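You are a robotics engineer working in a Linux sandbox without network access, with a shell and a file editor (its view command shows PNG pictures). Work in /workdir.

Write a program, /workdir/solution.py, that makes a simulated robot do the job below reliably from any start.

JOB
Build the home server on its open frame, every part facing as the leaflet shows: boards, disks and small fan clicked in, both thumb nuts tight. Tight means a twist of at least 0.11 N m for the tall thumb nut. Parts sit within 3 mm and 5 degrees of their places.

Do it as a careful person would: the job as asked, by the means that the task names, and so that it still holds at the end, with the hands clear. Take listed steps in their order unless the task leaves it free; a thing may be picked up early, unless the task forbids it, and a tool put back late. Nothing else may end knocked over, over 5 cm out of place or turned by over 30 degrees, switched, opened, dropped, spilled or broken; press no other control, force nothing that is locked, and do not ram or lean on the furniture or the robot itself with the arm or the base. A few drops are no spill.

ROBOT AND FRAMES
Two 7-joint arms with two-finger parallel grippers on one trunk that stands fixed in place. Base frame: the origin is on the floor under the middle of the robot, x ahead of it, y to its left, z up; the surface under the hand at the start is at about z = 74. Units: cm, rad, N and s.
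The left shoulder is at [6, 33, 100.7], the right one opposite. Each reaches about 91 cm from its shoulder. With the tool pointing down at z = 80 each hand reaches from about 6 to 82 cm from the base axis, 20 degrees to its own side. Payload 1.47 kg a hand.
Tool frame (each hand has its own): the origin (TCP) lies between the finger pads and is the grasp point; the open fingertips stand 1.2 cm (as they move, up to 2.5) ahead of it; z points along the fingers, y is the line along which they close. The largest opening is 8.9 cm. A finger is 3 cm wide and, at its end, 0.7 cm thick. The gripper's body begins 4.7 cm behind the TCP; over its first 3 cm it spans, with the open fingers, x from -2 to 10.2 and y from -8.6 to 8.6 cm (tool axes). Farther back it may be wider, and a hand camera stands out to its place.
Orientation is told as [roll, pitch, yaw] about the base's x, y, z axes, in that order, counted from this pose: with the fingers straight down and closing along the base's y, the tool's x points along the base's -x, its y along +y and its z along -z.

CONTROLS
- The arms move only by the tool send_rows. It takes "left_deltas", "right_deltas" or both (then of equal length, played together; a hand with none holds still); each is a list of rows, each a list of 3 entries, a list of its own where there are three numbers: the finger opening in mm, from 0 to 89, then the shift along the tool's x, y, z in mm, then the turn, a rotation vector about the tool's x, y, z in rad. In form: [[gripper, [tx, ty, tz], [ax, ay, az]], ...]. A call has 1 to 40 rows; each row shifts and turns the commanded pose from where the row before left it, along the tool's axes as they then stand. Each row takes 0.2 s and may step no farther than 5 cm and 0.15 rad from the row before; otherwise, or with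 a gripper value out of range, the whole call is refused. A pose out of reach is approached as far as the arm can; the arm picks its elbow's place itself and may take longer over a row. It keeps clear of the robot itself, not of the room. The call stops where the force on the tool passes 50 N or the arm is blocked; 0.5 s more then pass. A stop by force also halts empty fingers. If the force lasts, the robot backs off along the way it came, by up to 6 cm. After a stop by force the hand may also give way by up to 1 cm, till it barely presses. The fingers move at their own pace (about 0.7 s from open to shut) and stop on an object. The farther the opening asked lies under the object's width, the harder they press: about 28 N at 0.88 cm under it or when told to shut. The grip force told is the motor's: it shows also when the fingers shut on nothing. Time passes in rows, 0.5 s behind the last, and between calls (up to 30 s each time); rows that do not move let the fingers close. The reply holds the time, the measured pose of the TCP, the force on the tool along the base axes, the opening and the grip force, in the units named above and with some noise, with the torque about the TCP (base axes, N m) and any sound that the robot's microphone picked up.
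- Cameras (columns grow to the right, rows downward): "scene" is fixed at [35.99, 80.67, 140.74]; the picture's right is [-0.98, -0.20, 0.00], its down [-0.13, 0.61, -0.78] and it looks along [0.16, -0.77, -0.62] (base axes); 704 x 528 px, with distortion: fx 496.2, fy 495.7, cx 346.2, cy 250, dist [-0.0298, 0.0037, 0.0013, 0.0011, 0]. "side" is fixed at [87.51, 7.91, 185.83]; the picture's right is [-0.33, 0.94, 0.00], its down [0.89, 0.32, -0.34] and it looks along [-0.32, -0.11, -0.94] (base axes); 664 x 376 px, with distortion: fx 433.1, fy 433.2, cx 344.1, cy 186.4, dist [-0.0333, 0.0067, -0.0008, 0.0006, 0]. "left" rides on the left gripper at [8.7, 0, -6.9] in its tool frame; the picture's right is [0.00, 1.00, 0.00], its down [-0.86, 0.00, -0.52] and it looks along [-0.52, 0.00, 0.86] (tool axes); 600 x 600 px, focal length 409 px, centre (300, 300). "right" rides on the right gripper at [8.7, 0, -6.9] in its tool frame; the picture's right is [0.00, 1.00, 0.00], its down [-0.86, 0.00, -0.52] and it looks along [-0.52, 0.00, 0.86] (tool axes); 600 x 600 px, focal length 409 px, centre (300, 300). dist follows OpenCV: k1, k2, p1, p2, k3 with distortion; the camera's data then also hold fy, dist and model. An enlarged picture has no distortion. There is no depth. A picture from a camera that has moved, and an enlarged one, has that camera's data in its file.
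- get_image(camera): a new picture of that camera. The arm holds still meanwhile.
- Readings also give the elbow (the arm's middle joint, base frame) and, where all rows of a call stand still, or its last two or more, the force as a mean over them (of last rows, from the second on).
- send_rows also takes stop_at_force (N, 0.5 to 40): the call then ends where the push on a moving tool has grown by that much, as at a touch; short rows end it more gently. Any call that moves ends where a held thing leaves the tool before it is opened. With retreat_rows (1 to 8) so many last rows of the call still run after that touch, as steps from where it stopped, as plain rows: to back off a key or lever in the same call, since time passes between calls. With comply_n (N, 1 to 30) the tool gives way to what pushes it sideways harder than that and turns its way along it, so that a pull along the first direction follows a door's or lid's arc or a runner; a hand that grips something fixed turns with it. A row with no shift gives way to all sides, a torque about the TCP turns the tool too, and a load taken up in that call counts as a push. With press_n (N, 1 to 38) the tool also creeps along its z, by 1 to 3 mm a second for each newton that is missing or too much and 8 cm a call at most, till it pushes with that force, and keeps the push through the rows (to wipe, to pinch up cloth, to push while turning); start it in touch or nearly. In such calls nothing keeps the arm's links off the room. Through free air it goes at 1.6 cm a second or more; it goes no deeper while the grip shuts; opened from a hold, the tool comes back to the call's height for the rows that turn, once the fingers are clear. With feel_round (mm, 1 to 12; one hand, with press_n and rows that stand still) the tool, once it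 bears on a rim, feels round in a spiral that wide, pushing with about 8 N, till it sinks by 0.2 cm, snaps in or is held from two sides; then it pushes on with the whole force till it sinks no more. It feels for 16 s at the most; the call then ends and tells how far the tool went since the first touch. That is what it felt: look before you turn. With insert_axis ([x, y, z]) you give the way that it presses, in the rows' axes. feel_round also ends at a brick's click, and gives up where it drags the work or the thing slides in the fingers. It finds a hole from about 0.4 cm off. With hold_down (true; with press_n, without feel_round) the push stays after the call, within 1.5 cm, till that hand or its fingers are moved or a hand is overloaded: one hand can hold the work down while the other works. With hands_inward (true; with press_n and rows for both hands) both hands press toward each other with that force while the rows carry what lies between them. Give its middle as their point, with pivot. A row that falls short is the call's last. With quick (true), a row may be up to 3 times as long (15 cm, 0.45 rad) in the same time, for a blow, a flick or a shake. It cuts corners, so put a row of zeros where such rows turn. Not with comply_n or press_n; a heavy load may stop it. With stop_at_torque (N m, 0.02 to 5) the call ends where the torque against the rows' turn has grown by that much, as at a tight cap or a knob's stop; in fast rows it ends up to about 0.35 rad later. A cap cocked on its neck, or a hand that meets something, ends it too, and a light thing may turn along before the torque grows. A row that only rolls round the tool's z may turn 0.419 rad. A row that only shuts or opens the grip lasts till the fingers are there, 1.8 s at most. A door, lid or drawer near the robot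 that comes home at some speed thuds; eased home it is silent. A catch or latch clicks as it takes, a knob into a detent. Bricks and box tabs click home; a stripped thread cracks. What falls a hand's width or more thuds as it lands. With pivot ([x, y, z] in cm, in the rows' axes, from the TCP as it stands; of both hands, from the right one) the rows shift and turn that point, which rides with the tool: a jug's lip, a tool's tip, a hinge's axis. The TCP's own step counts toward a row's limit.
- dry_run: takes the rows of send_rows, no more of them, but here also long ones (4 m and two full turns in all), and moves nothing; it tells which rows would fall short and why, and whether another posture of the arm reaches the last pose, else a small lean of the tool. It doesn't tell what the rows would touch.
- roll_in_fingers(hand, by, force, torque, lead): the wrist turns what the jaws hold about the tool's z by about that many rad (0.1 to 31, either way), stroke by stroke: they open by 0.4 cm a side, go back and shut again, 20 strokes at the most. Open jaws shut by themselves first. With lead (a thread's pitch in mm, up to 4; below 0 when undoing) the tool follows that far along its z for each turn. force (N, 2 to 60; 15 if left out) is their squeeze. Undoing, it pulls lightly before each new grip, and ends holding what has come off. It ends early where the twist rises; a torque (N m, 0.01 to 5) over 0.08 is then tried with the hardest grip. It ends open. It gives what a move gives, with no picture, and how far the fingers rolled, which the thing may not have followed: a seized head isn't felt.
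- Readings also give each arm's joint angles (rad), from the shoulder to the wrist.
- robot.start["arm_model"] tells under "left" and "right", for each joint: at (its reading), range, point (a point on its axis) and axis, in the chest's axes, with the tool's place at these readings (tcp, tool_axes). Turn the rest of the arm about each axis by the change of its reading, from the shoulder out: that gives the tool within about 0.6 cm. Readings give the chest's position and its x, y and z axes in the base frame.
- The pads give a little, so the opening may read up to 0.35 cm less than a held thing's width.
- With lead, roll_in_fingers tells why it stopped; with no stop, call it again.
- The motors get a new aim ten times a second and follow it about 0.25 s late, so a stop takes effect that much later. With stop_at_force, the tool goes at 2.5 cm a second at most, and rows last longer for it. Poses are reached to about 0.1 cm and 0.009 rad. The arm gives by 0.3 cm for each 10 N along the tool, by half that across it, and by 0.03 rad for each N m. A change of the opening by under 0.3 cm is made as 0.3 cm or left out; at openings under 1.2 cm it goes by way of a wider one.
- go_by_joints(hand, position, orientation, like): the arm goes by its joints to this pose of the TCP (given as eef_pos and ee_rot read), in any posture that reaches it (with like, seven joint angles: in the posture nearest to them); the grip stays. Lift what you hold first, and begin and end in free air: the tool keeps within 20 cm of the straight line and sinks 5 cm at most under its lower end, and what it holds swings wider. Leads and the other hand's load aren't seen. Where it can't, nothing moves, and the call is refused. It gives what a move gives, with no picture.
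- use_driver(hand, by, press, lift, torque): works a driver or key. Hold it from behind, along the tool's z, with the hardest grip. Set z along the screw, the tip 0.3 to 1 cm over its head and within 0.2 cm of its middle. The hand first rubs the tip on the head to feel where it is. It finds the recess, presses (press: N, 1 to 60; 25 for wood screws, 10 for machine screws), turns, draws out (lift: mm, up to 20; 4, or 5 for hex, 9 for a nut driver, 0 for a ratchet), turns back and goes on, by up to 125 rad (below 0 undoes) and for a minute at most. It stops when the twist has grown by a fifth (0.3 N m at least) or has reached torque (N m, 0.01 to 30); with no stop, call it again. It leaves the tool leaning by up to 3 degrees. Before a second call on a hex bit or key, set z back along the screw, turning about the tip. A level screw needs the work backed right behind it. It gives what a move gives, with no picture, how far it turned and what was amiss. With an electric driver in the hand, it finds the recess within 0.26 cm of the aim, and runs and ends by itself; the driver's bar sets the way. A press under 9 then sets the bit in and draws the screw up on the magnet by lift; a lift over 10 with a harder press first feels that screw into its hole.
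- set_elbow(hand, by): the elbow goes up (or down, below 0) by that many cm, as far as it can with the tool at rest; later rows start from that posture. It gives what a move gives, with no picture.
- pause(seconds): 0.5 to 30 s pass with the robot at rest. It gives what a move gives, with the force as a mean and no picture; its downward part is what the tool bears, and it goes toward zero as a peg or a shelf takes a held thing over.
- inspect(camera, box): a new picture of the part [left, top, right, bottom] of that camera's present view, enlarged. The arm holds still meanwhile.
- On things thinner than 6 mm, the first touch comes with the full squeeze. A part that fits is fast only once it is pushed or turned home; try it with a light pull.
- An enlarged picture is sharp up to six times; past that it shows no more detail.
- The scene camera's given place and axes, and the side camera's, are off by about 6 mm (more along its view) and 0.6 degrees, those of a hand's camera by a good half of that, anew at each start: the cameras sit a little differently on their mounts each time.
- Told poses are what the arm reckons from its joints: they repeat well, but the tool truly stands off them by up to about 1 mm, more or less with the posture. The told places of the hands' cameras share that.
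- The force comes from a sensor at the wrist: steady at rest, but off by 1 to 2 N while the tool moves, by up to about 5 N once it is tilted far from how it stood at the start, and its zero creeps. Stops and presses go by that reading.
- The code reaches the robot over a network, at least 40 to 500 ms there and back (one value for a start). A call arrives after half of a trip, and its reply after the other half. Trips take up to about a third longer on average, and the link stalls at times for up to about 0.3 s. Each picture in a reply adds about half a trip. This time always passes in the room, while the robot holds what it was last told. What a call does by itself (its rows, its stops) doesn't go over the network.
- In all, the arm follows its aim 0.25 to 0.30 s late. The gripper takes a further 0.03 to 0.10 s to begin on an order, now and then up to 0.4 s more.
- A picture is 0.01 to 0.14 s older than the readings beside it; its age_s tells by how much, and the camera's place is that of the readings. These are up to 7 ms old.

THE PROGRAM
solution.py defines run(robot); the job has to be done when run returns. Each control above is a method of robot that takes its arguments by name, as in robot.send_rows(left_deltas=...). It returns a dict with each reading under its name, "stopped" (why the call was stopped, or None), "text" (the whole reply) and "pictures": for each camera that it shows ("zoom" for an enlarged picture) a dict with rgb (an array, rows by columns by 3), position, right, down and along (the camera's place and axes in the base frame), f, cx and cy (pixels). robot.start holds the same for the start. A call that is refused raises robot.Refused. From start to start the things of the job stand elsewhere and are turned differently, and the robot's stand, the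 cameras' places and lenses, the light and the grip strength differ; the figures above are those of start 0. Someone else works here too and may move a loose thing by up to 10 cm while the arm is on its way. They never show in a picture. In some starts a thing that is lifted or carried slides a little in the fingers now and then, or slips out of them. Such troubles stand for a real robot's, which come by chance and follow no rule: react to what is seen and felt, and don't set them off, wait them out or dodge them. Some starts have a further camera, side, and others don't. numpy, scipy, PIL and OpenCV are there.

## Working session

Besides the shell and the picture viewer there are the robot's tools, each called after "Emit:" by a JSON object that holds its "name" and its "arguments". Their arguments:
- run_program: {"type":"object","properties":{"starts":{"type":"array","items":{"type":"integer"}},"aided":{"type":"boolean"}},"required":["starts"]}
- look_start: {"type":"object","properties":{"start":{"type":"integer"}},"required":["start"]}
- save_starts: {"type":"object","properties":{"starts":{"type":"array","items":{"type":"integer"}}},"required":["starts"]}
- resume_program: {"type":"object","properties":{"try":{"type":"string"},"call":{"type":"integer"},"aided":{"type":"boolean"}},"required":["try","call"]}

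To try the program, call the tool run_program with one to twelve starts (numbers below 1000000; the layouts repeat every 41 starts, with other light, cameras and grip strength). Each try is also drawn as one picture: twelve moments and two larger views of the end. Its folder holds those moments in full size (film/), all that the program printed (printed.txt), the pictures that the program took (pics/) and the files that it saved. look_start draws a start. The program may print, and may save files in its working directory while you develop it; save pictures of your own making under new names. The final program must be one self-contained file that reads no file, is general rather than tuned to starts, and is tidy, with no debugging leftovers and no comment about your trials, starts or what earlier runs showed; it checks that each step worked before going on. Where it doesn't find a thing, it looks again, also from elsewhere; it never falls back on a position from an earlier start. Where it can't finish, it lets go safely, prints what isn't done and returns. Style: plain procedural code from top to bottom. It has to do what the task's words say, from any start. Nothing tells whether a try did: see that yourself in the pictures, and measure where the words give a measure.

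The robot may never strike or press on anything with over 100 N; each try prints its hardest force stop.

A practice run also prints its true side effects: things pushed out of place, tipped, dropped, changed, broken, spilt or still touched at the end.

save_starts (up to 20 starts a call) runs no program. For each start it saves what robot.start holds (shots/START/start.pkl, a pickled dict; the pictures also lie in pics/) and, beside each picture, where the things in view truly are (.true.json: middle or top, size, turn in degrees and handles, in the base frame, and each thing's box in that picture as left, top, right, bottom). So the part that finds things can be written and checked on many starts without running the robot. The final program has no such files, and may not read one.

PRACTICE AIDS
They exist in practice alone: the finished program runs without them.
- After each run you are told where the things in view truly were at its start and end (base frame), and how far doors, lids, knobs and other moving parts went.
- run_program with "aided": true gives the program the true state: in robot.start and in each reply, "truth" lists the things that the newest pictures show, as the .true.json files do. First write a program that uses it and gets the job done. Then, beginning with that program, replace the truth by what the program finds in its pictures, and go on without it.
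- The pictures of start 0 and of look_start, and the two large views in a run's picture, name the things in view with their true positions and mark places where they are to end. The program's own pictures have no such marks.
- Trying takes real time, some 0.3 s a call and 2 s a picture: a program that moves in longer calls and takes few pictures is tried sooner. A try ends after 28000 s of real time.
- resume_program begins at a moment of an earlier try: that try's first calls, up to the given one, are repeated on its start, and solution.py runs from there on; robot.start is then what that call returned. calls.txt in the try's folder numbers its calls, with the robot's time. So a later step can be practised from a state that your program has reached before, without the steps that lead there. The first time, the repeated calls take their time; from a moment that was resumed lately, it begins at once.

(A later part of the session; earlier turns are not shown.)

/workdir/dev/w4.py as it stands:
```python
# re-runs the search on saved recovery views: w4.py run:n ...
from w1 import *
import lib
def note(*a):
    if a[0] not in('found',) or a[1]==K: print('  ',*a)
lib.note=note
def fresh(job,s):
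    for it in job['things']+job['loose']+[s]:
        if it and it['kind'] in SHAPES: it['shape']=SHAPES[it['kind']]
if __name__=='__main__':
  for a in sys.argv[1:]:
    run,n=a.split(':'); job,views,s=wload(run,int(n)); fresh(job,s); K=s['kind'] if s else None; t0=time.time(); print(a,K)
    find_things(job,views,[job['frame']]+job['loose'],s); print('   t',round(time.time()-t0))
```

Emit:
{"name": "run_program", "arguments": {"starts": [4,19,22,0,17,24,25,27,28,29,11,21]}}

```text
start 4: the program ran to its end; ended at 1601 s after 622 calls; force stops 0; side effects: none; picture: runs/019_start4/film.png
truly, at the start (base frame, cm): open computer frame middle [69.4, 14.0, 75.7], turned -97.0 degrees; processor middle [47.3, 36.2, 75.3], turned -91.0 degrees; copper cooler middle [49.8, 48.6, 75.8], turned -97.0 degrees; large case fan middle [63.1, -20.1, 78.0], turned -119.0 degrees; large case fan middle [78.6, -21.6, 78.0], turned -70.0 degrees; power supply middle [87.7, -16.7, 78.1], turned 13.0 degrees; motherboard middle [71.6, 55.2, 76.5], turned 24.0 degrees; small orange fan middle [55.3, 63.9, 74.7], turned 128.0 degrees; tall thumb nut middle [43.5, 17.1, 74.8], turned -37.0 degrees; tall thumb nut middle [52.0, 55.6, 74.8], turned -138.0 degrees; red memory stick middle [50.5, -8.9, 76.3], turned -91.0 degrees; blue disk middle [50.2, -21.5, 78.1], turned -91.0 degrees; red memory stick middle [50.4, -13.1, 76.3], turned -91.0 degrees; blue disk middle [50.1, -25.7, 78.1], turned -91.0 degrees; network card middle [48.8, 5.7, 74.7], turned 96.0 degrees; slotted parts holder middle [50.3, -17.3, 75.2], turned -91.0 degrees
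truly, at the end (base frame, cm): open computer frame middle [69.4, 14.0, 75.7], turned -97.0 degrees; processor middle [70.2, 19.7, 76.5], turned -97.0 degrees; copper cooler middle [70.2, 19.7, 78.6], turned -97.0 degrees; large case fan middle [78.6, 12.8, 78.8], turned -97.0 degrees; large case fan middle [79.9, 22.7, 78.8], turned -97.0 degrees; power supply middle [65.1, 0.7, 78.9], turned -97.0 degrees; motherboard middle [67.9, 19.2, 77.3], turned -97.0 degrees; small orange fan middle [70.2, 19.7, 80.7], turned -8.0 degrees; tall thumb nut middle [65.9, 20.3, 79.6], turned -123.0 degrees; tall thumb nut middle [74.4, 19.2, 79.6], turned 55.0 degrees; red memory stick middle [68.5, 14.4, 77.6], turned -98.0 degrees; blue disk middle [66.2, 8.4, 78.3], turned 83.0 degrees; red memory stick middle [68.2, 12.0, 77.6], turned 83.0 degrees; blue disk middle [65.8, 5.6, 78.3], turned 83.0 degrees; network card middle [61.5, 21.6, 79.2], turned -97.0 degrees
Mishap: the fingers touched something on their way to the cooler.
Mishap: the nut slipped out of the fingers.
left: []

start 19: the program ran to its end; ended at 1233 s after 548 calls; force stops 0; side effects: none; picture: runs/019_start19/film.png
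truly, at the start (base frame, cm): open computer frame middle [61.5, 10.0, 75.7], turned -90.0 degrees; processor middle [40.1, 28.7, 75.3], turned -86.0 degrees; copper cooler middle [45.5, 44.7, 75.8], turned 144.0 degrees; large case fan middle [76.0, -15.0, 78.0], turned -73.0 degrees; large case fan middle [80.5, -25.2, 78.0], turned -123.0 degrees; power supply middle [66.2, -40.1, 78.1], turned 66.0 degrees; motherboard middle [65.4, 51.4, 76.8], turned -21.0 degrees; small orange fan middle [45.1, 57.3, 74.7], turned -38.0 degrees; tall thumb nut middle [75.5, 27.8, 74.8], turned -7.0 degrees; tall thumb nut middle [77.2, 3.2, 74.8], turned 109.0 degrees; red memory stick middle [48.0, -14.7, 76.3], turned -89.0 degrees; blue disk middle [48.3, -27.3, 78.1], turned -89.0 degrees; red memory stick middle [48.1, -18.9, 76.3], turned -89.0 degrees; blue disk middle [48.3, -31.5, 78.1], turned -89.0 degrees; network card middle [42.7, 2.5, 74.7], turned -45.0 degrees; slotted parts holder middle [48.2, -23.1, 75.2], turned -89.0 degrees
truly, at the end (base frame, cm): open computer frame middle [61.5, 10.0, 75.7], turned -90.0 degrees; processor middle [61.5, 15.8, 76.5], turned -90.0 degrees; copper cooler middle [61.5, 15.8, 78.6], turned -90.0 degrees; large case fan middle [70.8, 10.0, 78.8], turned -90.0 degrees; large case fan middle [70.8, 20.0, 78.8], turned -90.0 degrees; power supply middle [58.9, -3.8, 78.9], turned -90.0 degrees; motherboard middle [59.3, 15.0, 77.3], turned -90.0 degrees; small orange fan middle [61.5, 15.8, 80.7], turned 1.0 degrees; tall thumb nut middle [65.8, 15.8, 79.6], turned -101.0 degrees; tall thumb nut middle [57.2, 15.8, 79.6], turned -101.0 degrees; red memory stick middle [60.5, 10.3, 77.6], turned 90.0 degrees; blue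 disk middle [59.0, 4.0, 78.3], turned -90.0 degrees; red memory stick middle [60.5, 7.9, 77.6], turned 90.0 degrees; blue disk middle [59.0, 1.2, 78.3], turned 90.0 degrees; network card middle [52.7, 16.6, 79.2], turned -90.0 degrees; black foam pad middle [40.2, 28.6, 74.5], turned -86.0 degrees
left: []

start 22: the program ran to its end; ended at 1199 s after 531 calls; force stops 0; side effects: none; picture: runs/019_start22/film.png
truly, at the start (base frame, cm): open computer frame middle [52.5, 16.0, 75.7], turned 177.0 degrees; processor middle [47.4, 34.3, 75.3], turned -76.0 degrees; copper cooler middle [41.5, 46.7, 75.8], turned -122.0 degrees; large case fan middle [59.5, -22.5, 78.0], turned -90.0 degrees; large case fan middle [74.3, -18.1, 78.0], turned -74.0 degrees; power supply middle [81.8, 3.4, 78.1], turned 142.0 degrees; motherboard middle [53.0, 66.4, 76.5], turned -50.0 degrees; small orange fan middle [46.1, 60.8, 74.7], turned -104.0 degrees; tall thumb nut middle [45.3, -2.6, 74.8], turned 22.0 degrees; tall thumb nut middle [37.5, 37.6, 74.8], turned -177.0 degrees; red memory stick middle [47.1, -11.7, 76.3], turned -111.0 degrees; blue disk middle [42.5, -23.4, 78.1], turned -111.0 degrees; red memory stick middle [45.6, -15.6, 76.3], turned -111.0 degrees; blue disk middle [41.0, -27.3, 78.1], turned -111.0 degrees; network card middle [65.7, -6.5, 74.7], turned -109.0 degrees; slotted parts holder middle [44.1, -19.5, 75.2], turned -111.0 degrees
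truly, at the end (base frame, cm): open computer frame middle [52.5, 16.0, 75.7], turned 177.0 degrees; processor middle [58.2, 15.8, 76.5], turned 177.0 degrees; copper cooler middle [58.3, 15.7, 78.6], turned -3.0 degrees; large case fan middle [52.1, 6.8, 78.8], turned -3.0 degrees; large case fan middle [62.0, 6.3, 78.8], turned -3.0 degrees; power supply middle [38.8, 19.2, 78.9], turned 177.0 degrees; motherboard middle [57.6, 18.0, 77.3], turned 177.0 degrees; small orange fan middle [58.3, 15.7, 80.7], turned -3.0 degrees; tall thumb nut middle [58.5, 20.1, 79.6], turned 173.0 degrees; tall thumb nut middle [58.0, 11.5, 79.6], turned 172.0 degrees; red memory stick middle [50.4, 17.2, 77.6], turned 177.0 degrees; blue disk middle [46.6, 18.8, 78.3], turned 177.0 degrees; red memory stick middle [52.8, 17.0, 77.6], turned 177.0 degrees; blue disk middle [43.8, 19.0, 78.3], turned 177.0 degrees; network card middle [59.5, 24.5, 79.2], turned 177.0 degrees
left: []

start 0: the program ran to its end; ended at 1322 s after 526 calls; force stops 0; side effects: none; picture: runs/019_start0/film.png
truly, at the start (base frame, cm): open computer frame middle [60.1, -3.7, 75.7], turned -96.0 degrees; processor middle [44.5, 24.9, 75.3], turned -73.0 degrees; copper cooler middle [46.0, 41.1, 75.8], turned -18.0 degrees; large case fan middle [59.1, -41.2, 78.0], turned -99.0 degrees; large case fan middle [55.7, -30.5, 78.0], turned -93.0 degrees; power supply middle [78.6, -30.5, 78.1], turned -126.0 degrees; motherboard middle [62.9, 25.5, 77.0], turned -92.0 degrees; small orange fan middle [35.0, 34.8, 74.7], turned -29.0 degrees; tall thumb nut middle [36.3, 21.6, 74.8], turned -79.0 degrees; tall thumb nut middle [42.6, 2.4, 74.8], turned -57.0 degrees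; red memory stick middle [44.7, -25.2, 76.3], turned -89.0 degrees; blue disk middle [44.9, -37.8, 78.1], turned -89.0 degrees; red memory stick middle [44.8, -29.4, 76.3], turned -89.0 degrees; blue disk middle [45.0, -42.0, 78.1], turned -89.0 degrees; network card middle [54.8, -55.8, 74.7], turned -150.0 degrees; slotted parts holder middle [44.9, -33.6, 75.2], turned -89.0 degrees
truly, at the end (base frame, cm): open computer frame middle [60.1, -3.7, 75.7], turned -96.0 degrees; processor middle [60.8, 2.0, 76.5], turned -96.0 degrees; copper cooler middle [60.8, 2.0, 78.6], turned 84.0 degrees; large case fan middle [70.5, 5.2, 78.8], turned 84.0 degrees; large case fan middle [69.4, -4.7, 78.8], turned -96.0 degrees; power supply middle [56.1, -17.1, 78.9], turned -96.0 degrees; motherboard middle [58.5, 1.5, 77.3], turned -96.0 degrees; small orange fan middle [60.8, 2.0, 80.7], turned 174.0 degrees; tall thumb nut middle [56.5, 2.5, 79.6], turned -106.0 degrees; tall thumb nut middle [65.0, 1.6, 79.6], turned -11.0 degrees; red memory stick middle [59.2, -3.3, 77.6], turned 84.0 degrees; blue disk middle [56.7, -12.2, 78.3], turned 84.0 degrees; red memory stick middle [58.9, -5.7, 77.6], turned 84.0 degrees; blue disk middle [57.0, -9.4, 78.3], turned 84.0 degrees; network card middle [52.1, 3.8, 79.2], turned -96.0 degrees
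left: []

start 17: the program ran to its end; ended at 1218 s after 521 calls; force stops 0; side effects: none; picture: runs/019_start17/film.png
truly, at the start (base frame, cm): open computer frame middle [58.0, -3.5, 75.7], turned -85.0 degrees; processor middle [41.4, 18.3, 75.3], turned -81.0 degrees; copper cooler middle [42.2, 32.6, 75.8], turned -16.0 degrees; large case fan middle [59.1, -43.9, 78.0], turned -84.0 degrees; large case fan middle [78.9, -28.9, 78.0], turned -73.0 degrees; power supply middle [64.1, -29.6, 78.1], turned -90.0 degrees; motherboard middle [61.5, 42.1, 76.5], turned 112.0 degrees; small orange fan middle [39.2, 10.2, 74.7], turned -92.0 degrees; tall thumb nut middle [38.8, -15.6, 74.8], turned -90.0 degrees; tall thumb nut middle [39.6, -0.3, 74.8], turned -6.0 degrees; red memory stick middle [42.7, -27.4, 76.3], turned -86.0 degrees; blue disk middle [43.6, -39.9, 78.1], turned -86.0 degrees; red memory stick middle [43.0, -31.6, 76.3], turned -86.0 degrees; blue disk middle [43.9, -44.1, 78.1], turned -86.0 degrees; network card middle [41.9, -52.7, 74.7], turned 144.0 degrees; slotted parts holder middle [43.3, -35.8, 75.2], turned -86.0 degrees
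truly, at the end (base frame, cm): open computer frame middle [58.0, -3.5, 75.7], turned -85.0 degrees; processor middle [57.5, 2.3, 76.5], turned -85.0 degrees; copper cooler middle [57.5, 2.3, 78.6], turned 95.0 degrees; large case fan middle [67.3, -2.7, 78.8], turned 95.0 degrees; large case fan middle [66.4, 7.3, 78.8], turned -85.0 degrees; power supply middle [56.7, -17.5, 78.9], turned -85.0 degrees; motherboard middle [55.4, 1.3, 77.3], turned -85.0 degrees; small orange fan middle [57.5, 2.3, 80.7], turned 96.0 degrees; tall thumb nut middle [53.2, 1.9, 79.6], turned -96.0 degrees; tall thumb nut middle [61.8, 2.6, 79.6], turned -96.0 degrees; red memory stick middle [57.0, -3.3, 77.6], turned -85.0 degrees; blue disk middle [56.0, -9.7, 78.3], turned -85.0 degrees; red memory stick middle [57.2, -5.7, 77.6], turned -85.0 degrees; blue disk middle [56.3, -12.5, 78.3], turned -85.0 degrees; network card middle [48.6, 2.2, 79.2], turned -85.0 degrees; slotted parts holder middle [43.3, -35.8, 75.2], turned -86.0 degrees
left: []

start 24: the program ran to its end; ended at 712 s after 272 calls; force stops 0; side effects: none; picture: runs/019_start24/film.png
truly, at the start (base frame, cm): open computer frame middle [51.8, -2.0, 75.7], turned -89.0 degrees; processor middle [34.3, 11.7, 75.3], turned -93.0 degrees; copper cooler middle [36.1, 28.5, 75.8], turned -58.0 degrees; large case fan middle [52.3, -30.9, 78.0], turned -111.0 degrees; large case fan middle [63.0, -29.3, 78.0], turned -58.0 degrees; power supply middle [76.8, -10.8, 78.1], turned -159.0 degrees; motherboard middle [53.5, 25.0, 77.1], turned -90.0 degrees; small orange fan middle [34.3, 43.2, 74.7], turned 89.0 degrees; tall thumb nut middle [65.4, 21.8, 74.8], turned -83.0 degrees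; tall thumb nut middle [34.8, 2.2, 74.8], turned 48.0 degrees; red memory stick middle [38.9, -32.4, 76.3], turned -86.0 degrees; blue disk middle [39.9, -44.9, 78.1], turned -86.0 degrees; red memory stick middle [39.2, -36.5, 76.3], turned -86.0 degrees; blue disk middle [40.2, -49.1, 78.1], turned -86.0 degrees; network card middle [26.4, -37.3, 74.7], turned -96.0 degrees; black foam pad middle [34.3, 11.7, 74.5], turned -93.0 degrees
truly, at the end (base frame, cm): open computer frame middle [51.8, -2.0, 75.7], turned -89.0 degrees; processor middle [51.7, 3.8, 76.5], turned -88.0 degrees; copper cooler middle [36.1, 28.5, 75.8], turned -58.0 degrees; large case fan middle [52.3, -30.9, 78.0], turned -111.0 degrees; large case fan middle [63.0, -29.3, 78.0], turned -58.0 degrees; power supply middle [76.8, -10.8, 78.1], turned -159.0 degrees; motherboard middle [49.5, 3.0, 77.3], turned -88.0 degrees; small orange fan middle [34.3, 43.2, 74.7], turned 89.0 degrees; tall thumb nut middle [65.4, 21.8, 74.8], turned -83.0 degrees; tall thumb nut middle [34.8, 2.2, 74.8], turned 48.0 degrees; red memory stick middle [38.9, -32.3, 76.3], turned -86.0 degrees; blue disk middle [39.9, -44.9, 78.1], turned -86.0 degrees; red memory stick middle [39.2, -36.5, 76.3], turned -86.0 degrees; blue disk middle [40.2, -49.1, 78.1], turned -86.0 degrees; network card middle [26.4, -37.3, 74.7], turned -96.0 degrees; slotted parts holder middle [39.6, -40.7, 75.2], turned -86.0 degrees
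Mishap: the memory is not to be seen.
Mishap: the memory is not to be seen.
Mishap: the memory is not to be seen.
Mishap: the fingers did not shut properly on the memory.
Mishap: the memory is not to be seen.
Mishap: the fingers did not shut properly on the memory.
Mishap: the memory is not to be seen.
Mishap: the fingers did not shut properly on the memory.
Stopped the memory could not be fitted
left: ['memory', 'memory', 'cooler', 'nut', 'nut', 'small fan', 'card', 'disk', 'disk', 'power supply', 'large fan', 'large fan']

start 25: the program ran to its end; ended at 1335 s after 574 calls; force stops 0; side effects: none; picture: runs/019_start25/film.png
truly, at the start (base frame, cm): open computer frame middle [50.6, -2.5, 75.7], turned -92.0 degrees; processor middle [34.4, 15.4, 75.3], turned -87.0 degrees; copper cooler middle [36.8, 34.2, 75.8], turned 61.0 degrees; large case fan middle [55.8, -25.6, 78.0], turned -92.0 degrees; large case fan middle [62.0, -35.1, 78.0], turned -119.0 degrees; power supply middle [70.6, -20.2, 78.1], turned 146.0 degrees; motherboard middle [55.2, 39.4, 77.1], turned 84.0 degrees; small orange fan middle [33.3, 47.4, 74.7], turned 169.0 degrees; tall thumb nut middle [30.0, 24.9, 74.8], turned -142.0 degrees; tall thumb nut middle [70.2, 3.6, 74.8], turned -129.0 degrees; red memory stick middle [41.7, -26.3, 76.3], turned -111.0 degrees; blue disk middle [37.2, -38.0, 78.1], turned -111.0 degrees; red memory stick middle [40.2, -30.2, 76.3], turned -111.0 degrees; blue disk middle [35.6, -41.9, 78.1], turned -111.0 degrees; network card middle [29.7, -6.9, 74.7], turned 11.0 degrees; slotted parts holder middle [38.7, -34.1, 75.2], turned -111.0 degrees
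truly, at the end (base frame, cm): open computer frame middle [50.5, -2.5, 75.7], turned -92.0 degrees; processor middle [50.7, 3.3, 76.5], turned -92.0 degrees; copper cooler middle [50.6, 3.3, 78.6], turned 88.0 degrees; large case fan middle [59.9, -2.8, 78.8], turned 88.0 degrees; large case fan middle [60.2, 7.2, 78.8], turned -92.0 degrees; power supply middle [47.6, -16.2, 78.9], turned -92.0 degrees; motherboard middle [48.5, 2.5, 77.3], turned -92.0 degrees; small orange fan middle [50.6, 3.3, 80.7], turned 178.0 degrees; tall thumb nut middle [55.0, 3.1, 79.6], turned -107.0 degrees; tall thumb nut middle [46.4, 3.4, 79.6], turned -101.0 degrees; red memory stick middle [49.5, -2.2, 77.6], turned -92.0 degrees; blue disk middle [47.8, -11.2, 78.3], turned -92.0 degrees; red memory stick middle [49.5, -4.6, 77.6], turned -92.0 degrees; blue disk middle [47.9, -8.4, 78.3], turned -92.0 degrees; network card middle [41.9, 4.3, 79.2], turned -92.0 degrees; slotted parts holder middle [38.6, -34.1, 75.2], turned -111.0 degrees
Mishap: the processor slipped out of the fingers.
left: []

start 27: the program ran to its end; ended at 1200 s after 547 calls; force stops 0; side effects: none; picture: runs/019_start27/film.png
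truly, at the start (base frame, cm): open computer frame middle [58.1, 7.3, 75.7], turned -84.0 degrees; processor middle [38.9, 26.1, 75.3], turned -102.0 degrees; copper cooler middle [66.6, 49.7, 75.8], turned 76.0 degrees; large case fan middle [62.1, -16.3, 78.0], turned -85.0 degrees; large case fan middle [61.7, -26.1, 78.0], turned -121.0 degrees; power supply middle [75.6, -16.2, 78.1], turned -99.0 degrees; motherboard middle [58.5, 35.0, 77.1], turned -90.0 degrees; small orange fan middle [42.2, 43.9, 74.7], turned 79.0 degrees; tall thumb nut middle [34.2, -7.2, 74.8], turned -113.0 degrees; tall thumb nut middle [38.6, -0.5, 74.8], turned -130.0 degrees; red memory stick middle [47.0, -14.8, 76.3], turned -100.0 degrees; blue disk middle [44.8, -27.2, 78.1], turned -100.0 degrees; red memory stick middle [46.3, -19.0, 76.3], turned -100.0 degrees; blue disk middle [44.1, -31.3, 78.1], turned -100.0 degrees; network card middle [74.2, -34.8, 74.7], turned -78.0 degrees; slotted parts holder middle [45.5, -23.1, 75.2], turned -100.0 degrees
truly, at the end (base frame, cm): open computer frame middle [58.1, 7.2, 75.7], turned -84.0 degrees; processor middle [57.6, 13.0, 76.5], turned -84.0 degrees; copper cooler middle [57.6, 13.0, 78.6], turned -85.0 degrees; large case fan middle [66.4, 18.1, 78.8], turned -84.0 degrees; large case fan middle [67.4, 8.2, 78.8], turned 95.0 degrees; power supply middle [56.9, -6.7, 78.9], turned -85.0 degrees; motherboard middle [55.4, 12.0, 77.3], turned -84.0 degrees; small orange fan middle [57.6, 13.0, 80.7], turned 96.0 degrees; tall thumb nut middle [53.3, 12.6, 79.6], turned -90.0 degrees; tall thumb nut middle [61.8, 13.4, 79.6], turned -94.0 degrees; red memory stick middle [57.1, 7.5, 77.6], turned 96.0 degrees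; blue disk middle [56.2, 1.0, 78.3], turned 96.0 degrees; red memory stick middle [57.3, 5.1, 77.6], turned -84.0 degrees; blue disk middle [56.5, -1.8, 78.3], turned 95.0 degrees; network card middle [48.7, 12.9, 79.2], turned -84.0 degrees; black foam pad middle [38.9, 26.1, 74.5], turned -102.0 degrees
left: []

start 28: the program ran to its end; ended at 1365 s after 605 calls; force stops 0; side effects: none; picture: runs/019_start28/film.png
truly, at the start (base frame, cm): open computer frame middle [57.3, 10.0, 75.7], turned 98.0 degrees; processor middle [48.2, 32.3, 75.3], turned -122.0 degrees; copper cooler middle [47.3, 44.4, 75.8], turned -112.0 degrees; large case fan middle [60.2, -27.3, 78.0], turned -81.0 degrees; large case fan middle [66.5, -25.5, 78.0], turned -85.0 degrees; power supply middle [63.4, -13.6, 78.1], turned -107.0 degrees; motherboard middle [65.3, 43.6, 77.4], turned -179.0 degrees; small orange fan middle [40.7, 57.6, 74.7], turned 88.0 degrees; tall thumb nut middle [38.6, 8.9, 74.8], turned 15.0 degrees; tall thumb nut middle [38.6, -4.0, 74.8], turned -127.0 degrees; red memory stick middle [44.0, -15.0, 76.3], turned -102.0 degrees; blue disk middle [41.4, -27.3, 78.1], turned -102.0 degrees; red memory stick middle [43.1, -19.1, 76.3], turned -102.0 degrees; blue disk middle [40.5, -31.4, 78.1], turned -102.0 degrees; network card middle [42.2, -23.2, 77.9], turned -12.0 degrees; slotted parts holder middle [42.3, -23.2, 75.2], turned -102.0 degrees
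truly, at the end (base frame, cm): open computer frame middle [57.3, 10.0, 75.7], turned 98.0 degrees; processor middle [58.2, 4.3, 76.5], turned 98.0 degrees; copper cooler middle [58.2, 4.2, 78.6], turned 99.0 degrees; large case fan middle [48.1, 8.6, 78.8], turned -81.0 degrees; large case fan middle [49.6, -1.3, 78.8], turned -82.0 degrees; power supply middle [57.8, 24.0, 78.9], turned 99.0 degrees; motherboard middle [60.2, 5.4, 77.3], turned 99.0 degrees; small orange fan middle [58.2, 4.2, 80.7], turned -81.0 degrees; tall thumb nut middle [62.4, 4.9, 79.6], turned 86.0 degrees; tall thumb nut middle [53.9, 3.6, 79.6], turned 92.0 degrees; red memory stick middle [58.3, 9.9, 77.6], turned 99.0 degrees; blue disk middle [58.5, 19.1, 78.3], turned 98.0 degrees; red memory stick middle [58.0, 12.2, 77.6], turned 99.0 degrees; blue disk middle [58.9, 16.3, 78.3], turned 99.0 degrees; network card middle [67.0, 4.8, 79.2], turned 99.0 degrees
Mishap: there was no way to take hold of the board.
Mishap: the fingers did not shut properly on the cooler.
left: []

start 29: the program ran to its end; ended at 1286 s after 568 calls; force stops 0; side effects: none; picture: runs/019_start29/film.png
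truly, at the start (base frame, cm): open computer frame middle [61.5, 5.0, 75.7], turned -90.0 degrees; processor middle [40.9, 18.9, 75.3], turned -93.0 degrees; copper cooler middle [48.5, 35.3, 75.8], turned 77.0 degrees; large case fan middle [61.4, -18.6, 78.0], turned -108.0 degrees; large case fan middle [60.2, -30.7, 78.0], turned -80.0 degrees; power supply middle [74.5, -16.9, 78.1], turned 92.0 degrees; motherboard middle [68.0, 49.6, 76.7], turned -178.0 degrees; small orange fan middle [44.0, 46.4, 74.7], turned 126.0 degrees; tall thumb nut middle [69.4, 24.7, 74.8], turned 148.0 degrees; tall thumb nut middle [43.3, -2.3, 74.8], turned -135.0 degrees; red memory stick middle [46.1, -16.3, 76.3], turned -88.0 degrees; blue disk middle [46.7, -28.8, 78.1], turned -88.0 degrees; red memory stick middle [46.3, -20.5, 76.3], turned -88.0 degrees; blue disk middle [46.9, -33.0, 78.1], turned -88.0 degrees; network card middle [73.7, -28.5, 74.7], turned 164.0 degrees; black foam pad middle [40.9, 18.9, 74.5], turned -93.0 degrees
truly, at the end (base frame, cm): open computer frame middle [61.5, 5.0, 75.7], turned -90.0 degrees; processor middle [61.5, 10.8, 76.5], turned -90.0 degrees; copper cooler middle [61.5, 10.8, 78.6], turned 90.0 degrees; large case fan middle [70.8, 15.0, 78.8], turned -90.0 degrees; large case fan middle [70.8, 5.0, 78.8], turned -90.0 degrees; power supply middle [58.9, -8.8, 78.9], turned -90.0 degrees; motherboard middle [59.3, 10.0, 77.3], turned -90.0 degrees; small orange fan middle [61.5, 10.8, 80.7], turned 0.0 degrees; tall thumb nut middle [65.8, 10.8, 79.6], turned -63.0 degrees; tall thumb nut middle [57.2, 10.8, 79.6], turned -95.0 degrees; red memory stick middle [60.5, 5.3, 77.6], turned 90.0 degrees; blue disk middle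 [59.0, -1.0, 78.3], turned 90.0 degrees; red memory stick middle [60.5, 2.9, 77.6], turned 90.0 degrees; blue disk middle [59.0, -3.8, 78.3], turned 90.0 degrees; network card middle [52.7, 11.6, 79.2], turned -90.0 degrees
Mishap: the fingers did not shut properly on the nut.
left: []

start 11: the program ran to its end; ended at 1626 s after 630 calls; force stops 0; side effects: pc card on the floor; pressed on annex wall e with the arm or base; picture: runs/019_start11/film.png
truly, at the start (base frame, cm): open computer frame middle [53.0, 12.2, 75.7], turned -93.0 degrees; processor middle [34.3, 39.4, 75.3], turned -91.0 degrees; copper cooler middle [39.6, 46.3, 75.8], turned -83.0 degrees; large case fan middle [52.5, -17.3, 78.0], turned -114.0 degrees; large case fan middle [63.6, -22.9, 78.0], turned -106.0 degrees; power supply middle [77.2, -9.0, 78.1], turned -86.0 degrees; motherboard middle [38.8, 63.9, 75.7], turned 67.0 degrees; small orange fan middle [32.9, 28.2, 74.7], turned 168.0 degrees; tall thumb nut middle [34.9, 16.2, 74.8], turned 146.0 degrees; tall thumb nut middle [46.1, 33.0, 74.8], turned 79.0 degrees; red memory stick middle [35.6, -10.2, 76.3], turned -82.0 degrees; blue disk middle [37.3, -22.7, 78.1], turned -82.0 degrees; red memory stick middle [36.2, -14.4, 76.3], turned -82.0 degrees; blue disk middle [37.9, -26.8, 78.1], turned -82.0 degrees; network card middle [34.8, 2.5, 74.7], turned -62.0 degrees; slotted parts holder middle [36.7, -18.5, 75.2], turned -82.0 degrees
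truly, at the end (base frame, cm): open computer frame middle [53.0, 12.2, 75.7], turned -93.0 degrees; processor middle [53.4, 17.9, 76.5], turned -93.0 degrees; copper cooler middle [53.4, 18.0, 78.6], turned -92.0 degrees; large case fan middle [52.5, -17.3, 78.0], turned -114.0 degrees; large case fan middle [63.6, -22.9, 78.0], turned -106.0 degrees; power supply middle [77.2, -9.0, 78.1], turned -86.0 degrees; motherboard middle [51.1, 17.3, 77.3], turned -94.0 degrees; small orange fan middle [53.4, 18.0, 80.7], turned 176.0 degrees; tall thumb nut middle [49.0, 18.2, 79.6], turned -102.0 degrees; tall thumb nut middle [57.6, 17.7, 79.6], turned -179.0 degrees; red memory stick middle [52.0, 12.5, 77.6], turned 87.0 degrees; blue disk middle [37.3, -22.8, 78.1], turned -82.0 degrees; red memory stick middle [51.9, 10.1, 77.6], turned -93.0 degrees; blue disk middle [37.9, -26.9, 78.1], turned -82.0 degrees; network card middle [34.8, 5.3, 0.7], turned -158.0 degrees; black foam pad middle [34.3, 39.4, 74.5], turned -91.0 degrees
Mishap: the nut slipped out of the fingers.
Mishap: the fingers did not shut properly on the nut.
Mishap: the card slipped out of the fingers.
Mishap: the card is not to be seen.
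Mishap: the card is not to be seen.
Mishap: the card is not where it was.
Mishap: the card is not to be seen.
Mishap: the card is not to be seen.
Mishap: the right arm did not get through (stopped (right hand): the arm was blocked; the commanded pose is now the measured one).
Mishap: the card is not where it was.
Stopped the card could not be fitted
left: ['card', 'disk', 'disk', 'power supply', 'large fan', 'large fan']

start 21: the program ran to its end; ended at 1242 s after 527 calls; force stops 0; side effects: none; picture: runs/019_start21/film.png
truly, at the start (base frame, cm): open computer frame middle [54.5, 6.9, 75.7], turned -94.0 degrees; processor middle [32.3, 26.5, 75.3], turned -77.0 degrees; copper cooler middle [32.9, 36.7, 75.8], turned 39.0 degrees; large case fan middle [52.3, -31.8, 78.0], turned -120.0 degrees; large case fan middle [63.4, -30.0, 78.0], turned -115.0 degrees; power supply middle [65.0, -20.0, 78.1], turned -81.0 degrees; motherboard middle [55.0, 48.4, 76.5], turned 97.0 degrees; small orange fan middle [32.2, 54.5, 74.7], turned -163.0 degrees; tall thumb nut middle [33.8, -7.1, 74.8], turned 177.0 degrees; tall thumb nut middle [34.0, 47.5, 74.8], turned 127.0 degrees; red memory stick middle [38.0, -17.8, 76.3], turned -88.0 degrees; blue disk middle [38.4, -30.3, 78.1], turned -88.0 degrees; red memory stick middle [38.2, -22.0, 76.3], turned -88.0 degrees; blue disk middle [38.5, -34.5, 78.1], turned -88.0 degrees; network card middle [41.7, -43.5, 74.7], turned 50.0 degrees; slotted parts holder middle [38.3, -26.1, 75.2], turned -88.0 degrees
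truly, at the end (base frame, cm): open computer frame middle [54.5, 6.9, 75.7], turned -94.0 degrees; processor middle [54.9, 12.6, 76.5], turned -94.0 degrees; copper cooler middle [55.0, 12.6, 78.6], turned -94.0 degrees; large case fan middle [63.8, 6.3, 78.8], turned -94.0 degrees; large case fan middle [64.4, 16.3, 78.8], turned -94.0 degrees; power supply middle [51.2, -6.7, 78.9], turned -94.0 degrees; motherboard middle [52.6, 12.0, 77.3], turned -94.0 degrees; small orange fan middle [55.0, 12.6, 80.7], turned 176.0 degrees; tall thumb nut middle [59.2, 12.4, 79.6], turned -100.0 degrees; tall thumb nut middle [50.6, 12.9, 79.6], turned -106.0 degrees; red memory stick middle [53.5, 7.2, 77.6], turned 86.0 degrees; blue disk middle [51.7, 1.0, 78.3], turned 86.0 degrees; red memory stick middle [53.4, 4.8, 77.6], turned -94.0 degrees; blue disk middle [51.5, -1.8, 78.3], turned 86.0 degrees; network card middle [46.1, 14.0, 79.2], turned -94.0 degrees; black foam pad middle [32.3, 26.5, 74.5], turned -77.0 degrees
left: []
```

```bash
cd /workdir/runs/019_start24 && head -60 log.txt | cut -c1-220; grep -n -E "found|MISSED" log.txt | sed -n 18,50p | cut -c1-200; ls w*.pkl
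```

```text
25 45 found frame 0.64 [51.94 -2.   75.7 ] yaw -89.2 tilt 0.0 False
37 75 mount right [-0.05 -0.33 -0.62] [-2.54  2.31 -0.8 ] [51.81 -1.97 75.7 ] yaw -88.6 tilt 0.0
37 75 mount left [-0.07 -0.06 -0.13] [-7.16 -0.99 -8.92] [51.84 -2.01 75.7 ] yaw -88.4 tilt 0.0
37 75 found board 0.8 [53.52 24.95 77.13] yaw -89.9 tilt 0.6 True
37 75 found holder 0.72 [ 39.5 -40.7  75.2] yaw 94.3 tilt 0.0 False
37 75 MISSED memory 0.03 [ 39.98 -45.04  76.3 ] yaw 101.9 tilt 0.0 False
37 75 MISSED memory 0.03 [ 39.98 -45.04  76.3 ] yaw 101.9 tilt 0.0 False
37 75 found disk 0.7 [ 39.85 -44.88  78.1 ] yaw 94.1 tilt 0.0 False
37 75 found disk 0.51 [ 40.18 -49.06  78.1 ] yaw 94.0 tilt 0.0 False
37 75 found power supply 0.86 [ 76.85 -10.82  78.08] yaw -159.2 tilt 0.0 False
37 75 found large fan 0.74 [ 62.91 -29.32  78.  ] yaw 121.4 tilt 0.0 False
37 75 found large fan 0.73 [ 52.3  -30.92  78.  ] yaw 69.1 tilt 0.0 False
37 75 found cooler 0.67 [36.02 28.43 75.77] yaw 122.1 tilt 0.0 False
37 75 found small fan 0.69 [34.35 43.11 74.71] yaw -0.5 tilt 0.0 False
37 75 MISSED card 0.27 [35.95 14.33 76.95] yaw 81.3 tilt 4.0 True
37 75 found processor 0.73 [34.31 11.67 75.36] yaw -92.3 tilt 0.0 False
37 75 found nut 0.73 [34.83  2.16 74.82] yaw 47.5 tilt 90.0 False
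37 75 found nut 0.7 [65.41 21.81 74.82] yaw -83.1 tilt 90.0 False
37 75 CHECKPOINT
37 75 plan board 0.3 ('left', array([ 0.,  0., -1.]), array([-7.3 , -0.05,  4.26]), 2.4, array([49.5 ,  2.93, 75.6 ]), array([ 0., -0.,  1.]))
40 111 see board 0.89 456 1 [53.61 25.   77.  ] yaw -90.0 tilt 0.3 moved (0.08 0.04 -0.13 | -0.5 0.1 -0.1)
43 118 grip board 2.4000000000000004 2.39
44 118 in hand board 181 (-0.01 0.01 -0.00 | 0.0 -0.0 -0.0) 2.39
44 118    two 0.85 0.86 181 (0.01 -0.00 -0.01 | 0.0 -0.0 0.0)
47 124 server 1.0 15 (-0.00 0.01 -0.00 | 0.0 -0.0 -0.0)
48 124 side 0.92 393 (0.04 0.08 -0.03 | 0.0 0.0 -0.0)
48 124 in hand board 177 (0.01 -0.00 0.01 | 0.0 -0.1 0.1) 2.39
48 124    two 0.92 0.92 696 (-0.04 -0.02 -0.02 | -0.1 0.5 0.2)
50 127 server 1.0 12 (-0.00 0.01 -0.00 | 0.0 0.0 -0.0)
51 127 side 0.92 462 (0.06 0.08 -0.05 | 0.0 0.0 -0.0)
51 127 in hand board 180 (-0.01 0.01 0.01 | 0.1 -0.1 -0.0) 2.39
51 127    two 0.9 0.9 708 (-0.02 -0.03 -0.06 | -0.1 0.7 0.1)
53 132 touch (0.04 0.05 0.07 | -0.3 -0.1 0.1) [ 1.1  0.5 -1.8] 0
54 134 pushed (0.07 0.07 0.02 | -0.5 -0.5 -0.1) [-0.5  2.8  6.5] 0
63 148 tip (0.02 0.01 0.16 | -0.1 0.1 -0.0) [0.  0.1 0.4] [ 0.01 -0.26 -0.97]
64 150 pressed [ 0.    0.03 -0.03] [-0.1 -0.5  5.4] 0
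65 151 pressed [ 0.    0.04 -0.04] [-0.1  0.2 12.5] 0
66 152 pressed [-0.05  0.02 -0.16] [-0.9  0.3 17.2] 1
68 156 CHECKPOINT
68 156 plan processor 2.4 ('left', array([ 0., -0., -1.]), array([0.  , 0.  , 2.68]), 3.9, array([51.68,  3.81, 76.22]), array([ 0., -0.,  1.]))
72 164 see processor 0.94 122 1 [34.19 11.71 75.36] yaw -92.4 tilt 0.2 moved (-0.12 0.04 0.00 | -0.0 -0.2 -0.1)
75 171 grip processor 3.9 4.01
76 171 in hand processor 72 (0.03 0.00 -0.01 | -0.0 -0.2 0.0) 4.01
76 171    two 1.0 1.0 72 (-0.09 0.00 0.10 | -0.0 -1.5 0.0)
81 178 server 0.91 276 (-0.18 -0.01 -0.00 | 0.0 0.0 0.1)
82 178 side 0.94 495 (0.20 0.02 0.06 | -0.0 0.0 -0.0)
82 178 in hand processor 68 (-0.03 -0.00 0.00 | 0.0 0.0 -0.0) 4.01
82 178    two 0.97 0.84 94 (0.23 0.00 -0.41 | -0.0 8.5 0.0)
82 178 facing 1.24 [0.   0.   0.08 1.24 0.06 0.08 0.   0.  ]
84 180 server 0.9 248 (-0.04 0.01 -0.00 | -0.0 0.0 -0.0)
85 180 side 0.94 483 (0.26 0.04 0.04 | -0.0 0.0 -0.0)
85 180 in hand processor 72 (-0.00 0.00 0.00 | -0.0 -0.0 0.0) 4.01
85 180    two 0.99 0.98 118 (-0.02 -0.00 0.02 | 0.0 -0.1 -0.0)
85 180 facing 1.19 [0.   0.   0.08 1.19 0.06 0.08 0.   0.  ]
86 184 touch (0.02 0.07 -0.05 | -0.2 0.1 -0.0) [-0.3  0.2 -0.4] 0
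87 185 pushed (0.02 0.08 -0.10 | -0.3 -0.3 -0.0) [-1.8  0.8  9. ] 0
90 189 server 0.92 283 (0.07 -0.03 0.00 | 0.0 -0.0 0.0)
90 189 SEATED processor 0.96 116 (0.02 -0.02 -0.10 | 0.1 -0.6 0.2)
90 189 CHECKPOINT
90 189 TROUBLE memory the memory is not to be seen
62:113 226 found holder 0.73 [ 39.5  -40.69  75.2 ] yaw 94.4 tilt 0.0 False
63:113 226 found disk 0.69 [ 39.86 -44.87  78.1 ] yaw 94.4 tilt 0.0 False
64:113 226 found disk 0.49 [ 40.15 -49.05  78.1 ] yaw 94.3 tilt 0.0 False
65:113 226 found power supply 0.88 [ 76.89 -10.83  78.08] yaw -158.9 tilt 0.0 False
66:113 226 found large fan 0.74 [ 62.97 -29.33  78.  ] yaw 121.7 tilt 0.0 False
67:113 226 found large fan 0.73 [ 52.32 -30.91  78.  ] yaw 69.1 tilt 0.0 False
68:113 226 found cooler 0.64 [36.02 28.41 75.77] yaw 122.1 tilt 0.0 False
69:113 226 found small fan 0.7 [34.33 43.09 74.71] yaw -1.0 tilt 0.0 False
70:113 226 found nut 0.69 [34.83  2.12 74.82] yaw 47.2 tilt 90.0 False
71:113 226 found nut 0.77 [65.44 21.76 74.82] yaw -83.4 tilt 90.0 False
72:113 226 MISSED memory 0.02 [ 39.9  -45.23  76.3 ] yaw 91.2 tilt 0.0 False
73:113 226 MISSED card 0.23 [ 32.26 -37.57  77.67] yaw -93.8 tilt 5.5 True
77:113 226 MISSED memory 0.23 [ 28.88 -37.87  77.51] yaw -81.7 tilt 17.9 True
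79:136 302 found frame 0.82 [51.83 -1.98 75.7 ] yaw -88.4 tilt 0.0 False
80:136 302 found holder 0.68 [ 39.52 -40.7   75.2 ] yaw 94.3 tilt 0.0 False
81:136 302 found disk 0.56 [ 39.83 -44.89  78.1 ] yaw 94.3 tilt 0.0 False
82:136 302 found disk 0.51 [ 40.18 -49.05  78.1 ] yaw 94.2 tilt 0.0 False
83:136 302 found power supply 0.85 [ 76.87 -10.8   78.08] yaw -158.9 tilt 0.0 False
84:136 302 found large fan 0.77 [ 62.96 -29.32  78.  ] yaw 121.4 tilt 0.0 False
85:136 302 found large fan 0.79 [ 52.33 -30.9   78.  ] yaw 68.9 tilt 0.0 False
86:136 302 found cooler 0.62 [36.07 28.37 75.77] yaw 122.6 tilt 0.0 False
87:136 302 found small fan 0.69 [34.34 43.12 74.71] yaw -0.5 tilt 0.0 False
88:136 302 found nut 0.68 [34.86  2.15 74.82] yaw 47.5 tilt 90.0 False
89:136 302 found nut 0.73 [65.43 21.79 74.82] yaw -84.0 tilt 90.0 False
90:136 302 MISSED memory 0.02 [ 40.04 -45.12  76.3 ] yaw 93.6 tilt 0.0 False
91:136 302 MISSED card 0.21 [ 31.7  -37.08  77.95] yaw -109.2 tilt 9.9 True
95:136 302 MISSED memory 0.0 [0.  0.  1.7] yaw 0.0 tilt 0.0 True
97:157 369 found frame 0.81 [51.82 -1.99 75.7 ] yaw -88.4 tilt 0.0 False
98:157 369 found holder 0.6 [ 39.5  -40.69  75.2 ] yaw 94.4 tilt 0.0 False
99:157 369 found disk 0.5 [ 39.83 -44.88  78.1 ] yaw 94.3 tilt 0.0 False
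100:157 369 found disk 0.53 [ 40.15 -49.06  78.1 ] yaw 94.7 tilt 0.0 False
101:157 369 found power supply 0.86 [ 76.87 -10.81  78.08] yaw -159.0 tilt 0.0 False
102:157 369 found large fan 0.74 [ 62.94 -29.31  78.  ] yaw 121.5 tilt 0.0 False
w037.pkl
w113.pkl
w136.pkl
w157.pkl
w197.pkl
w219.pkl
w243.pkl
w262.pkl
```

```bash
cd /workdir/runs/019_start11 && awk '/plan card/{f=1} f' log.txt | grep -v -E "found (frame|holder|disk|power|large)" | head -70 | cut -c1-260; cat /workdir/dev/w1.py /workdir/dev/w5.py /workdir/dev/s1.py /workdir/dev/mm.py
```

```text
428 1080 plan card 7.8 ('left', array([-0.5 , -0.87, -0.  ]), array([-1.05,  2.25,  2.8 ]), 5.6, array([29.34, 12.75, 78.6 ]), array([1., 0., 0.]))
430 1084 see card 0.99 275 1 [34.79  2.42 74.71] yaw -61.8 tilt 90.7 moved (0.01 -0.08 -0.03 | -0.4 0.5 -0.1)
433 1091 grip card 5.6 5.62
434 1091 in hand card 157 (0.01 0.03 0.03 | -0.3 -0.2 0.5) 5.62
434 1091    two 0.96 0.96 158 (-0.01 -0.00 0.02 | -0.3 -0.0 0.0)
439 1102 TROUBLE card the card slipped out of the fingers
476 1164    round 0.23 [24.58 -8.07 79.02] yaw -176.3 tilt 68.3
476 1164    round 0.25 [23.24 -8.15 77.06] yaw -159.4 tilt 70.0
476 1164    level 0.14 askew 0.23 [0.   0.18 0.16 0.  ]
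476 1164 MISSED card 0.18 [23.63 -9.4  77.6 ] yaw 17.8 tilt 137.4 True
476 1164 TROUBLE card the card is not to be seen
513 1264    round 0.29 [ 26.73 -10.06  80.19] yaw 77.4 tilt 142.4
513 1264    round 0.29 [26.77 -9.41 80.19] yaw 50.9 tilt 108.1
513 1264    level 0.13 askew 0.29 [0.24 0.19 0.19 0.  ]
513 1264 MISSED card 0.24 [26.51 -9.   78.44] yaw 33.5 tilt 78.1 True
513 1264 TROUBLE card the card is not to be seen
545 1351    round 0.28 [ 27.08 -17.6   79.2 ] yaw 119.1 tilt 114.3
545 1351    round 0.3 [ 26.19 -19.55  77.04] yaw 93.4 tilt 151.6
545 1351    level 0.13 askew 0.32 [0.   0.   0.   0.34]
545 1351 found card 0.34 [ 26.13 -20.84  76.82] yaw 90.3 tilt 154.9 True
545 1351 plan card 7.8 ('right', array([-0.5 ,  0.  ,  0.87]), array([0.62, 0.  , 1.24]), 1.2, array([31.3,  2.4, 78.6]), array([1., 0., 0.]))
550 1388 see card 0.3 146 5 [ 26.26 -20.89  76.83] yaw 93.3 tilt 154.9 moved (0.09 0.01 0.00 | 0.0 -0.0 3.0)
550 1388 TROUBLE card the card is not where it was
581 1444    round 0.18 [ 28.55 -14.5   82.62] yaw -90.1 tilt 67.8
581 1444    round 0.18 [ 28.51 -14.56  82.59] yaw -89.9 tilt 65.6
581 1444    level 0.16 askew 0.18 [0.11 0.13 0.17 0.17]
581 1444 MISSED card 0.17 [ 28.5  -14.59  82.2 ] yaw 90.6 tilt 64.4 True
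581 1444 TROUBLE card the card is not to be seen
603 1514    round 0.17 [ 25.34 -21.44  79.14] yaw 73.0 tilt 87.5
603 1514    round 0.17 [ 24.85 -21.61  78.21] yaw -166.0 tilt 89.6
603 1514    level 0.16 askew 0.18 [0.18 0.18 0.17 0.17]
603 1514 MISSED card 0.17 [ 25.7  -21.52  78.46] yaw -5.1 tilt 89.5 True
603 1514 TROUBLE card the card is not to be seen
609 1555 TROUBLE card the right arm did not get through (stopped (right hand): the arm was blocked; the commanded pose is now the measured one)
626 1583 MISSED power supply 0.0 [77.2  -8.94 78.08] yaw -85.8 tilt 0.0 False
626 1583 MISSED power supply 0.15 [49.61 31.69 78.08] yaw -92.0 tilt 0.0 False
626 1583    round 0.39 [ 56.49 -22.3   81.01] yaw -175.8 tilt 89.1
626 1583    round 0.41 [ 56.4  -22.23  81.06] yaw -177.3 tilt 84.9
626 1583    level 0.16 askew 0.41 [0.4  0.34 0.   0.4 ]
626 1583 found card 0.4 [ 55.63 -22.96  81.22] yaw 177.3 tilt 100.1 True
626 1583 plan card 8.3 ('right', array([-0.5 ,  0.87,  0.  ]), array([ 1.35, -2.25,  2.8 ]), 5.6, array([37.46,  4.05, 78.6 ]), array([1., 0., 0.]))
628 1619 see card 0.25 190 5 [ 55.33 -23.    81.23] yaw 178.4 tilt 100.2 moved (-0.37 -0.04 0.02 | 0.1 -0.9 1.1)
628 1619 TROUBLE card the card is not where it was
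628 1619 STOPPED the card could not be fitted
from lib import *
def wload(run,n):
    d=pickle.load(open(f'/workdir/runs/{run}/w{n:03d}.pkl','rb'))
    for v in d['views']:
        v['rgb']=cv2.imdecode(v.pop('png'),1); v['log']=np.log(v['rgb'].astype(np.float32)+8)
    d['job']['grips']={k:grips_on(k) for k in GRIP_PLACES}
    return d['job'],d['views'],d['suspect']
def crops(views,p,r=6,out='a',cols=5):
    ims=[]
    for i,v in enumerate(views):
        px,d=project(v,np.array(p,float)); s=int(r*v['f']/d)
        if np.all(px>0) and np.all(px<600):
            im=np.pad(v['rgb'],((300,300),(300,300),(0,0))); x,y=px.astype(int)+300
            ims.append((str(i),cv2.resize(im[y-s:y+s,x-s:x+s],(360,360),interpolation=cv2.INTER_CUBIC)))
    save(out,ims,cols,360)
if __name__=='__main__':
    job,views,suspect=wload(sys.argv[1],int(sys.argv[2])); crops(views,eval(sys.argv[3]),8)
# re-finds and plans on saved recovery views: w5.py run:n ...
from w4 import *
import lib
def prep(a,quiet=True):
    run,n=a.split(':'); job,views,s=wload(run,int(n)); fresh(job,s); job['now']={h+'_gripper_width':8.9 for h in HANDS}
    lib.note=(lambda *a:None) if quiet else (lambda *a: print('  ',*a) if a[0] not in('found','MISSED') or a[1]==s['kind'] else 0)
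    for t in job['things']:
        if t['kind']=='leaflet': t['shape']=SHAPES['leaflet stand']
    if not any(t['kind']=='leaflet' for t in job['things']):
        for v in views: study(v,[job['frame']])
        find_leaflet(job,views)
    steps=[x for x in leaflet_steps() if x['kind']==s['kind']]
    step=steps[min(len([m for m in job['frame']['mounted'] if m['kind']==s['kind']]),len(steps)-1)]; s['seat']=step['seat']
    word={'board':'motherboard','small fan':'orange','large fan':'case fan'}.get(s['kind'],s['kind'])
    if not quiet: print(a,s['kind'],[(t['centre'],t['yaw'],t['tilt']) for t in job.get('truth',[]) if word in t['name']])
    find_things(job,views,[job['frame']]+job['loose'],s)
    return job,views,s,step
def tile(views,p,r,n=5,size=300):
    ims=[]
    for i,v in list(enumerate(views))[::-1]:
        px,d=project(v,np.array(p,float)); s=min(int(r*v['f']/d),290)
        if np.all(px>0) and np.all(px<600) and len(ims)<n:
            im=np.pad(v['rgb'],((300,300),(300,300),(0,0))); x,y=px.astype(int)+300
            ims.append((str(i),cv2.resize(im[y-s:y+s,x-s:x+s],(size,size),interpolation=cv2.INTER_CUBIC)))
    return ims+[('',np.zeros((size,size,3),np.uint8))]*(n-len(ims))
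if __name__=='__main__':
    for a in sys.argv[1:]:
        t0=time.time(); prep(a,False); print('   t',round(time.time()-t0),flush=True)
import sys,glob,re
for d in sorted(glob.glob('/workdir/runs/%s_start*'%sys.argv[1]),key=lambda s:int(s.split('start')[1])):
    out=[];cur=[]
    for l in open(d+'/log.txt'):
        p=l.split()
        if len(p)<3: continue
        if p[2]=='CHECKPOINT':
            if cur: out.append(' '.join(cur))
            cur=[]; ck=p[0]
        elif p[2]=='DROP': cur.append('c%s %s %s'%(ck,p[3],' '.join(p[4:]).split('[')[0].strip()))
        elif p[2]=='TROUBLE' and not('slipped' in l and len(cur)==1 and cur[0][0]=='c' and not cur[0].endswith('.')):
            cur.append('<%s %s>'%(p[0],re.sub(r'.*? (the|there) ','',' '+' '.join(p[3:]),count=1)[:44]))
        elif p[2]=='TROUBLE': cur[0]+='.'
        elif p[2] in('FAILED','STOPPED'): cur.append(p[2])
    if cur: out.append(' '.join(cur))
    print(d.split('_')[1]+':',' ; '.join(o for o in out if not o.endswith('.')), '| ok:',','.join(o.split(' ',2)[2][:5] for o in out if o.endswith('.')))
#!/usr/bin/env python3
# usage: mm.py out cols size [r] files...
import sys,os,numpy as np
sys.path.insert(0,'/workdir/dev')
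from mont import mont
from PIL import Image
out,cols,size=sys.argv[1],int(sys.argv[2]),int(sys.argv[3]); fs=sys.argv[4:]
rot=fs[0]=='r'
if rot: fs=fs[1:]
ims=[]
for f in fs:
    a=np.array(Image.open(f).convert('RGB'))
    if rot: a=a[::-1,::-1]
    ims.append((os.path.basename(f)[:-4],a))
h=int(size*ims[0][1].shape[0]/ims[0][1].shape[1])
Image.fromarray(mont(ims,cols,size,h)).save('/workdir/view/'+out+'.png')
```

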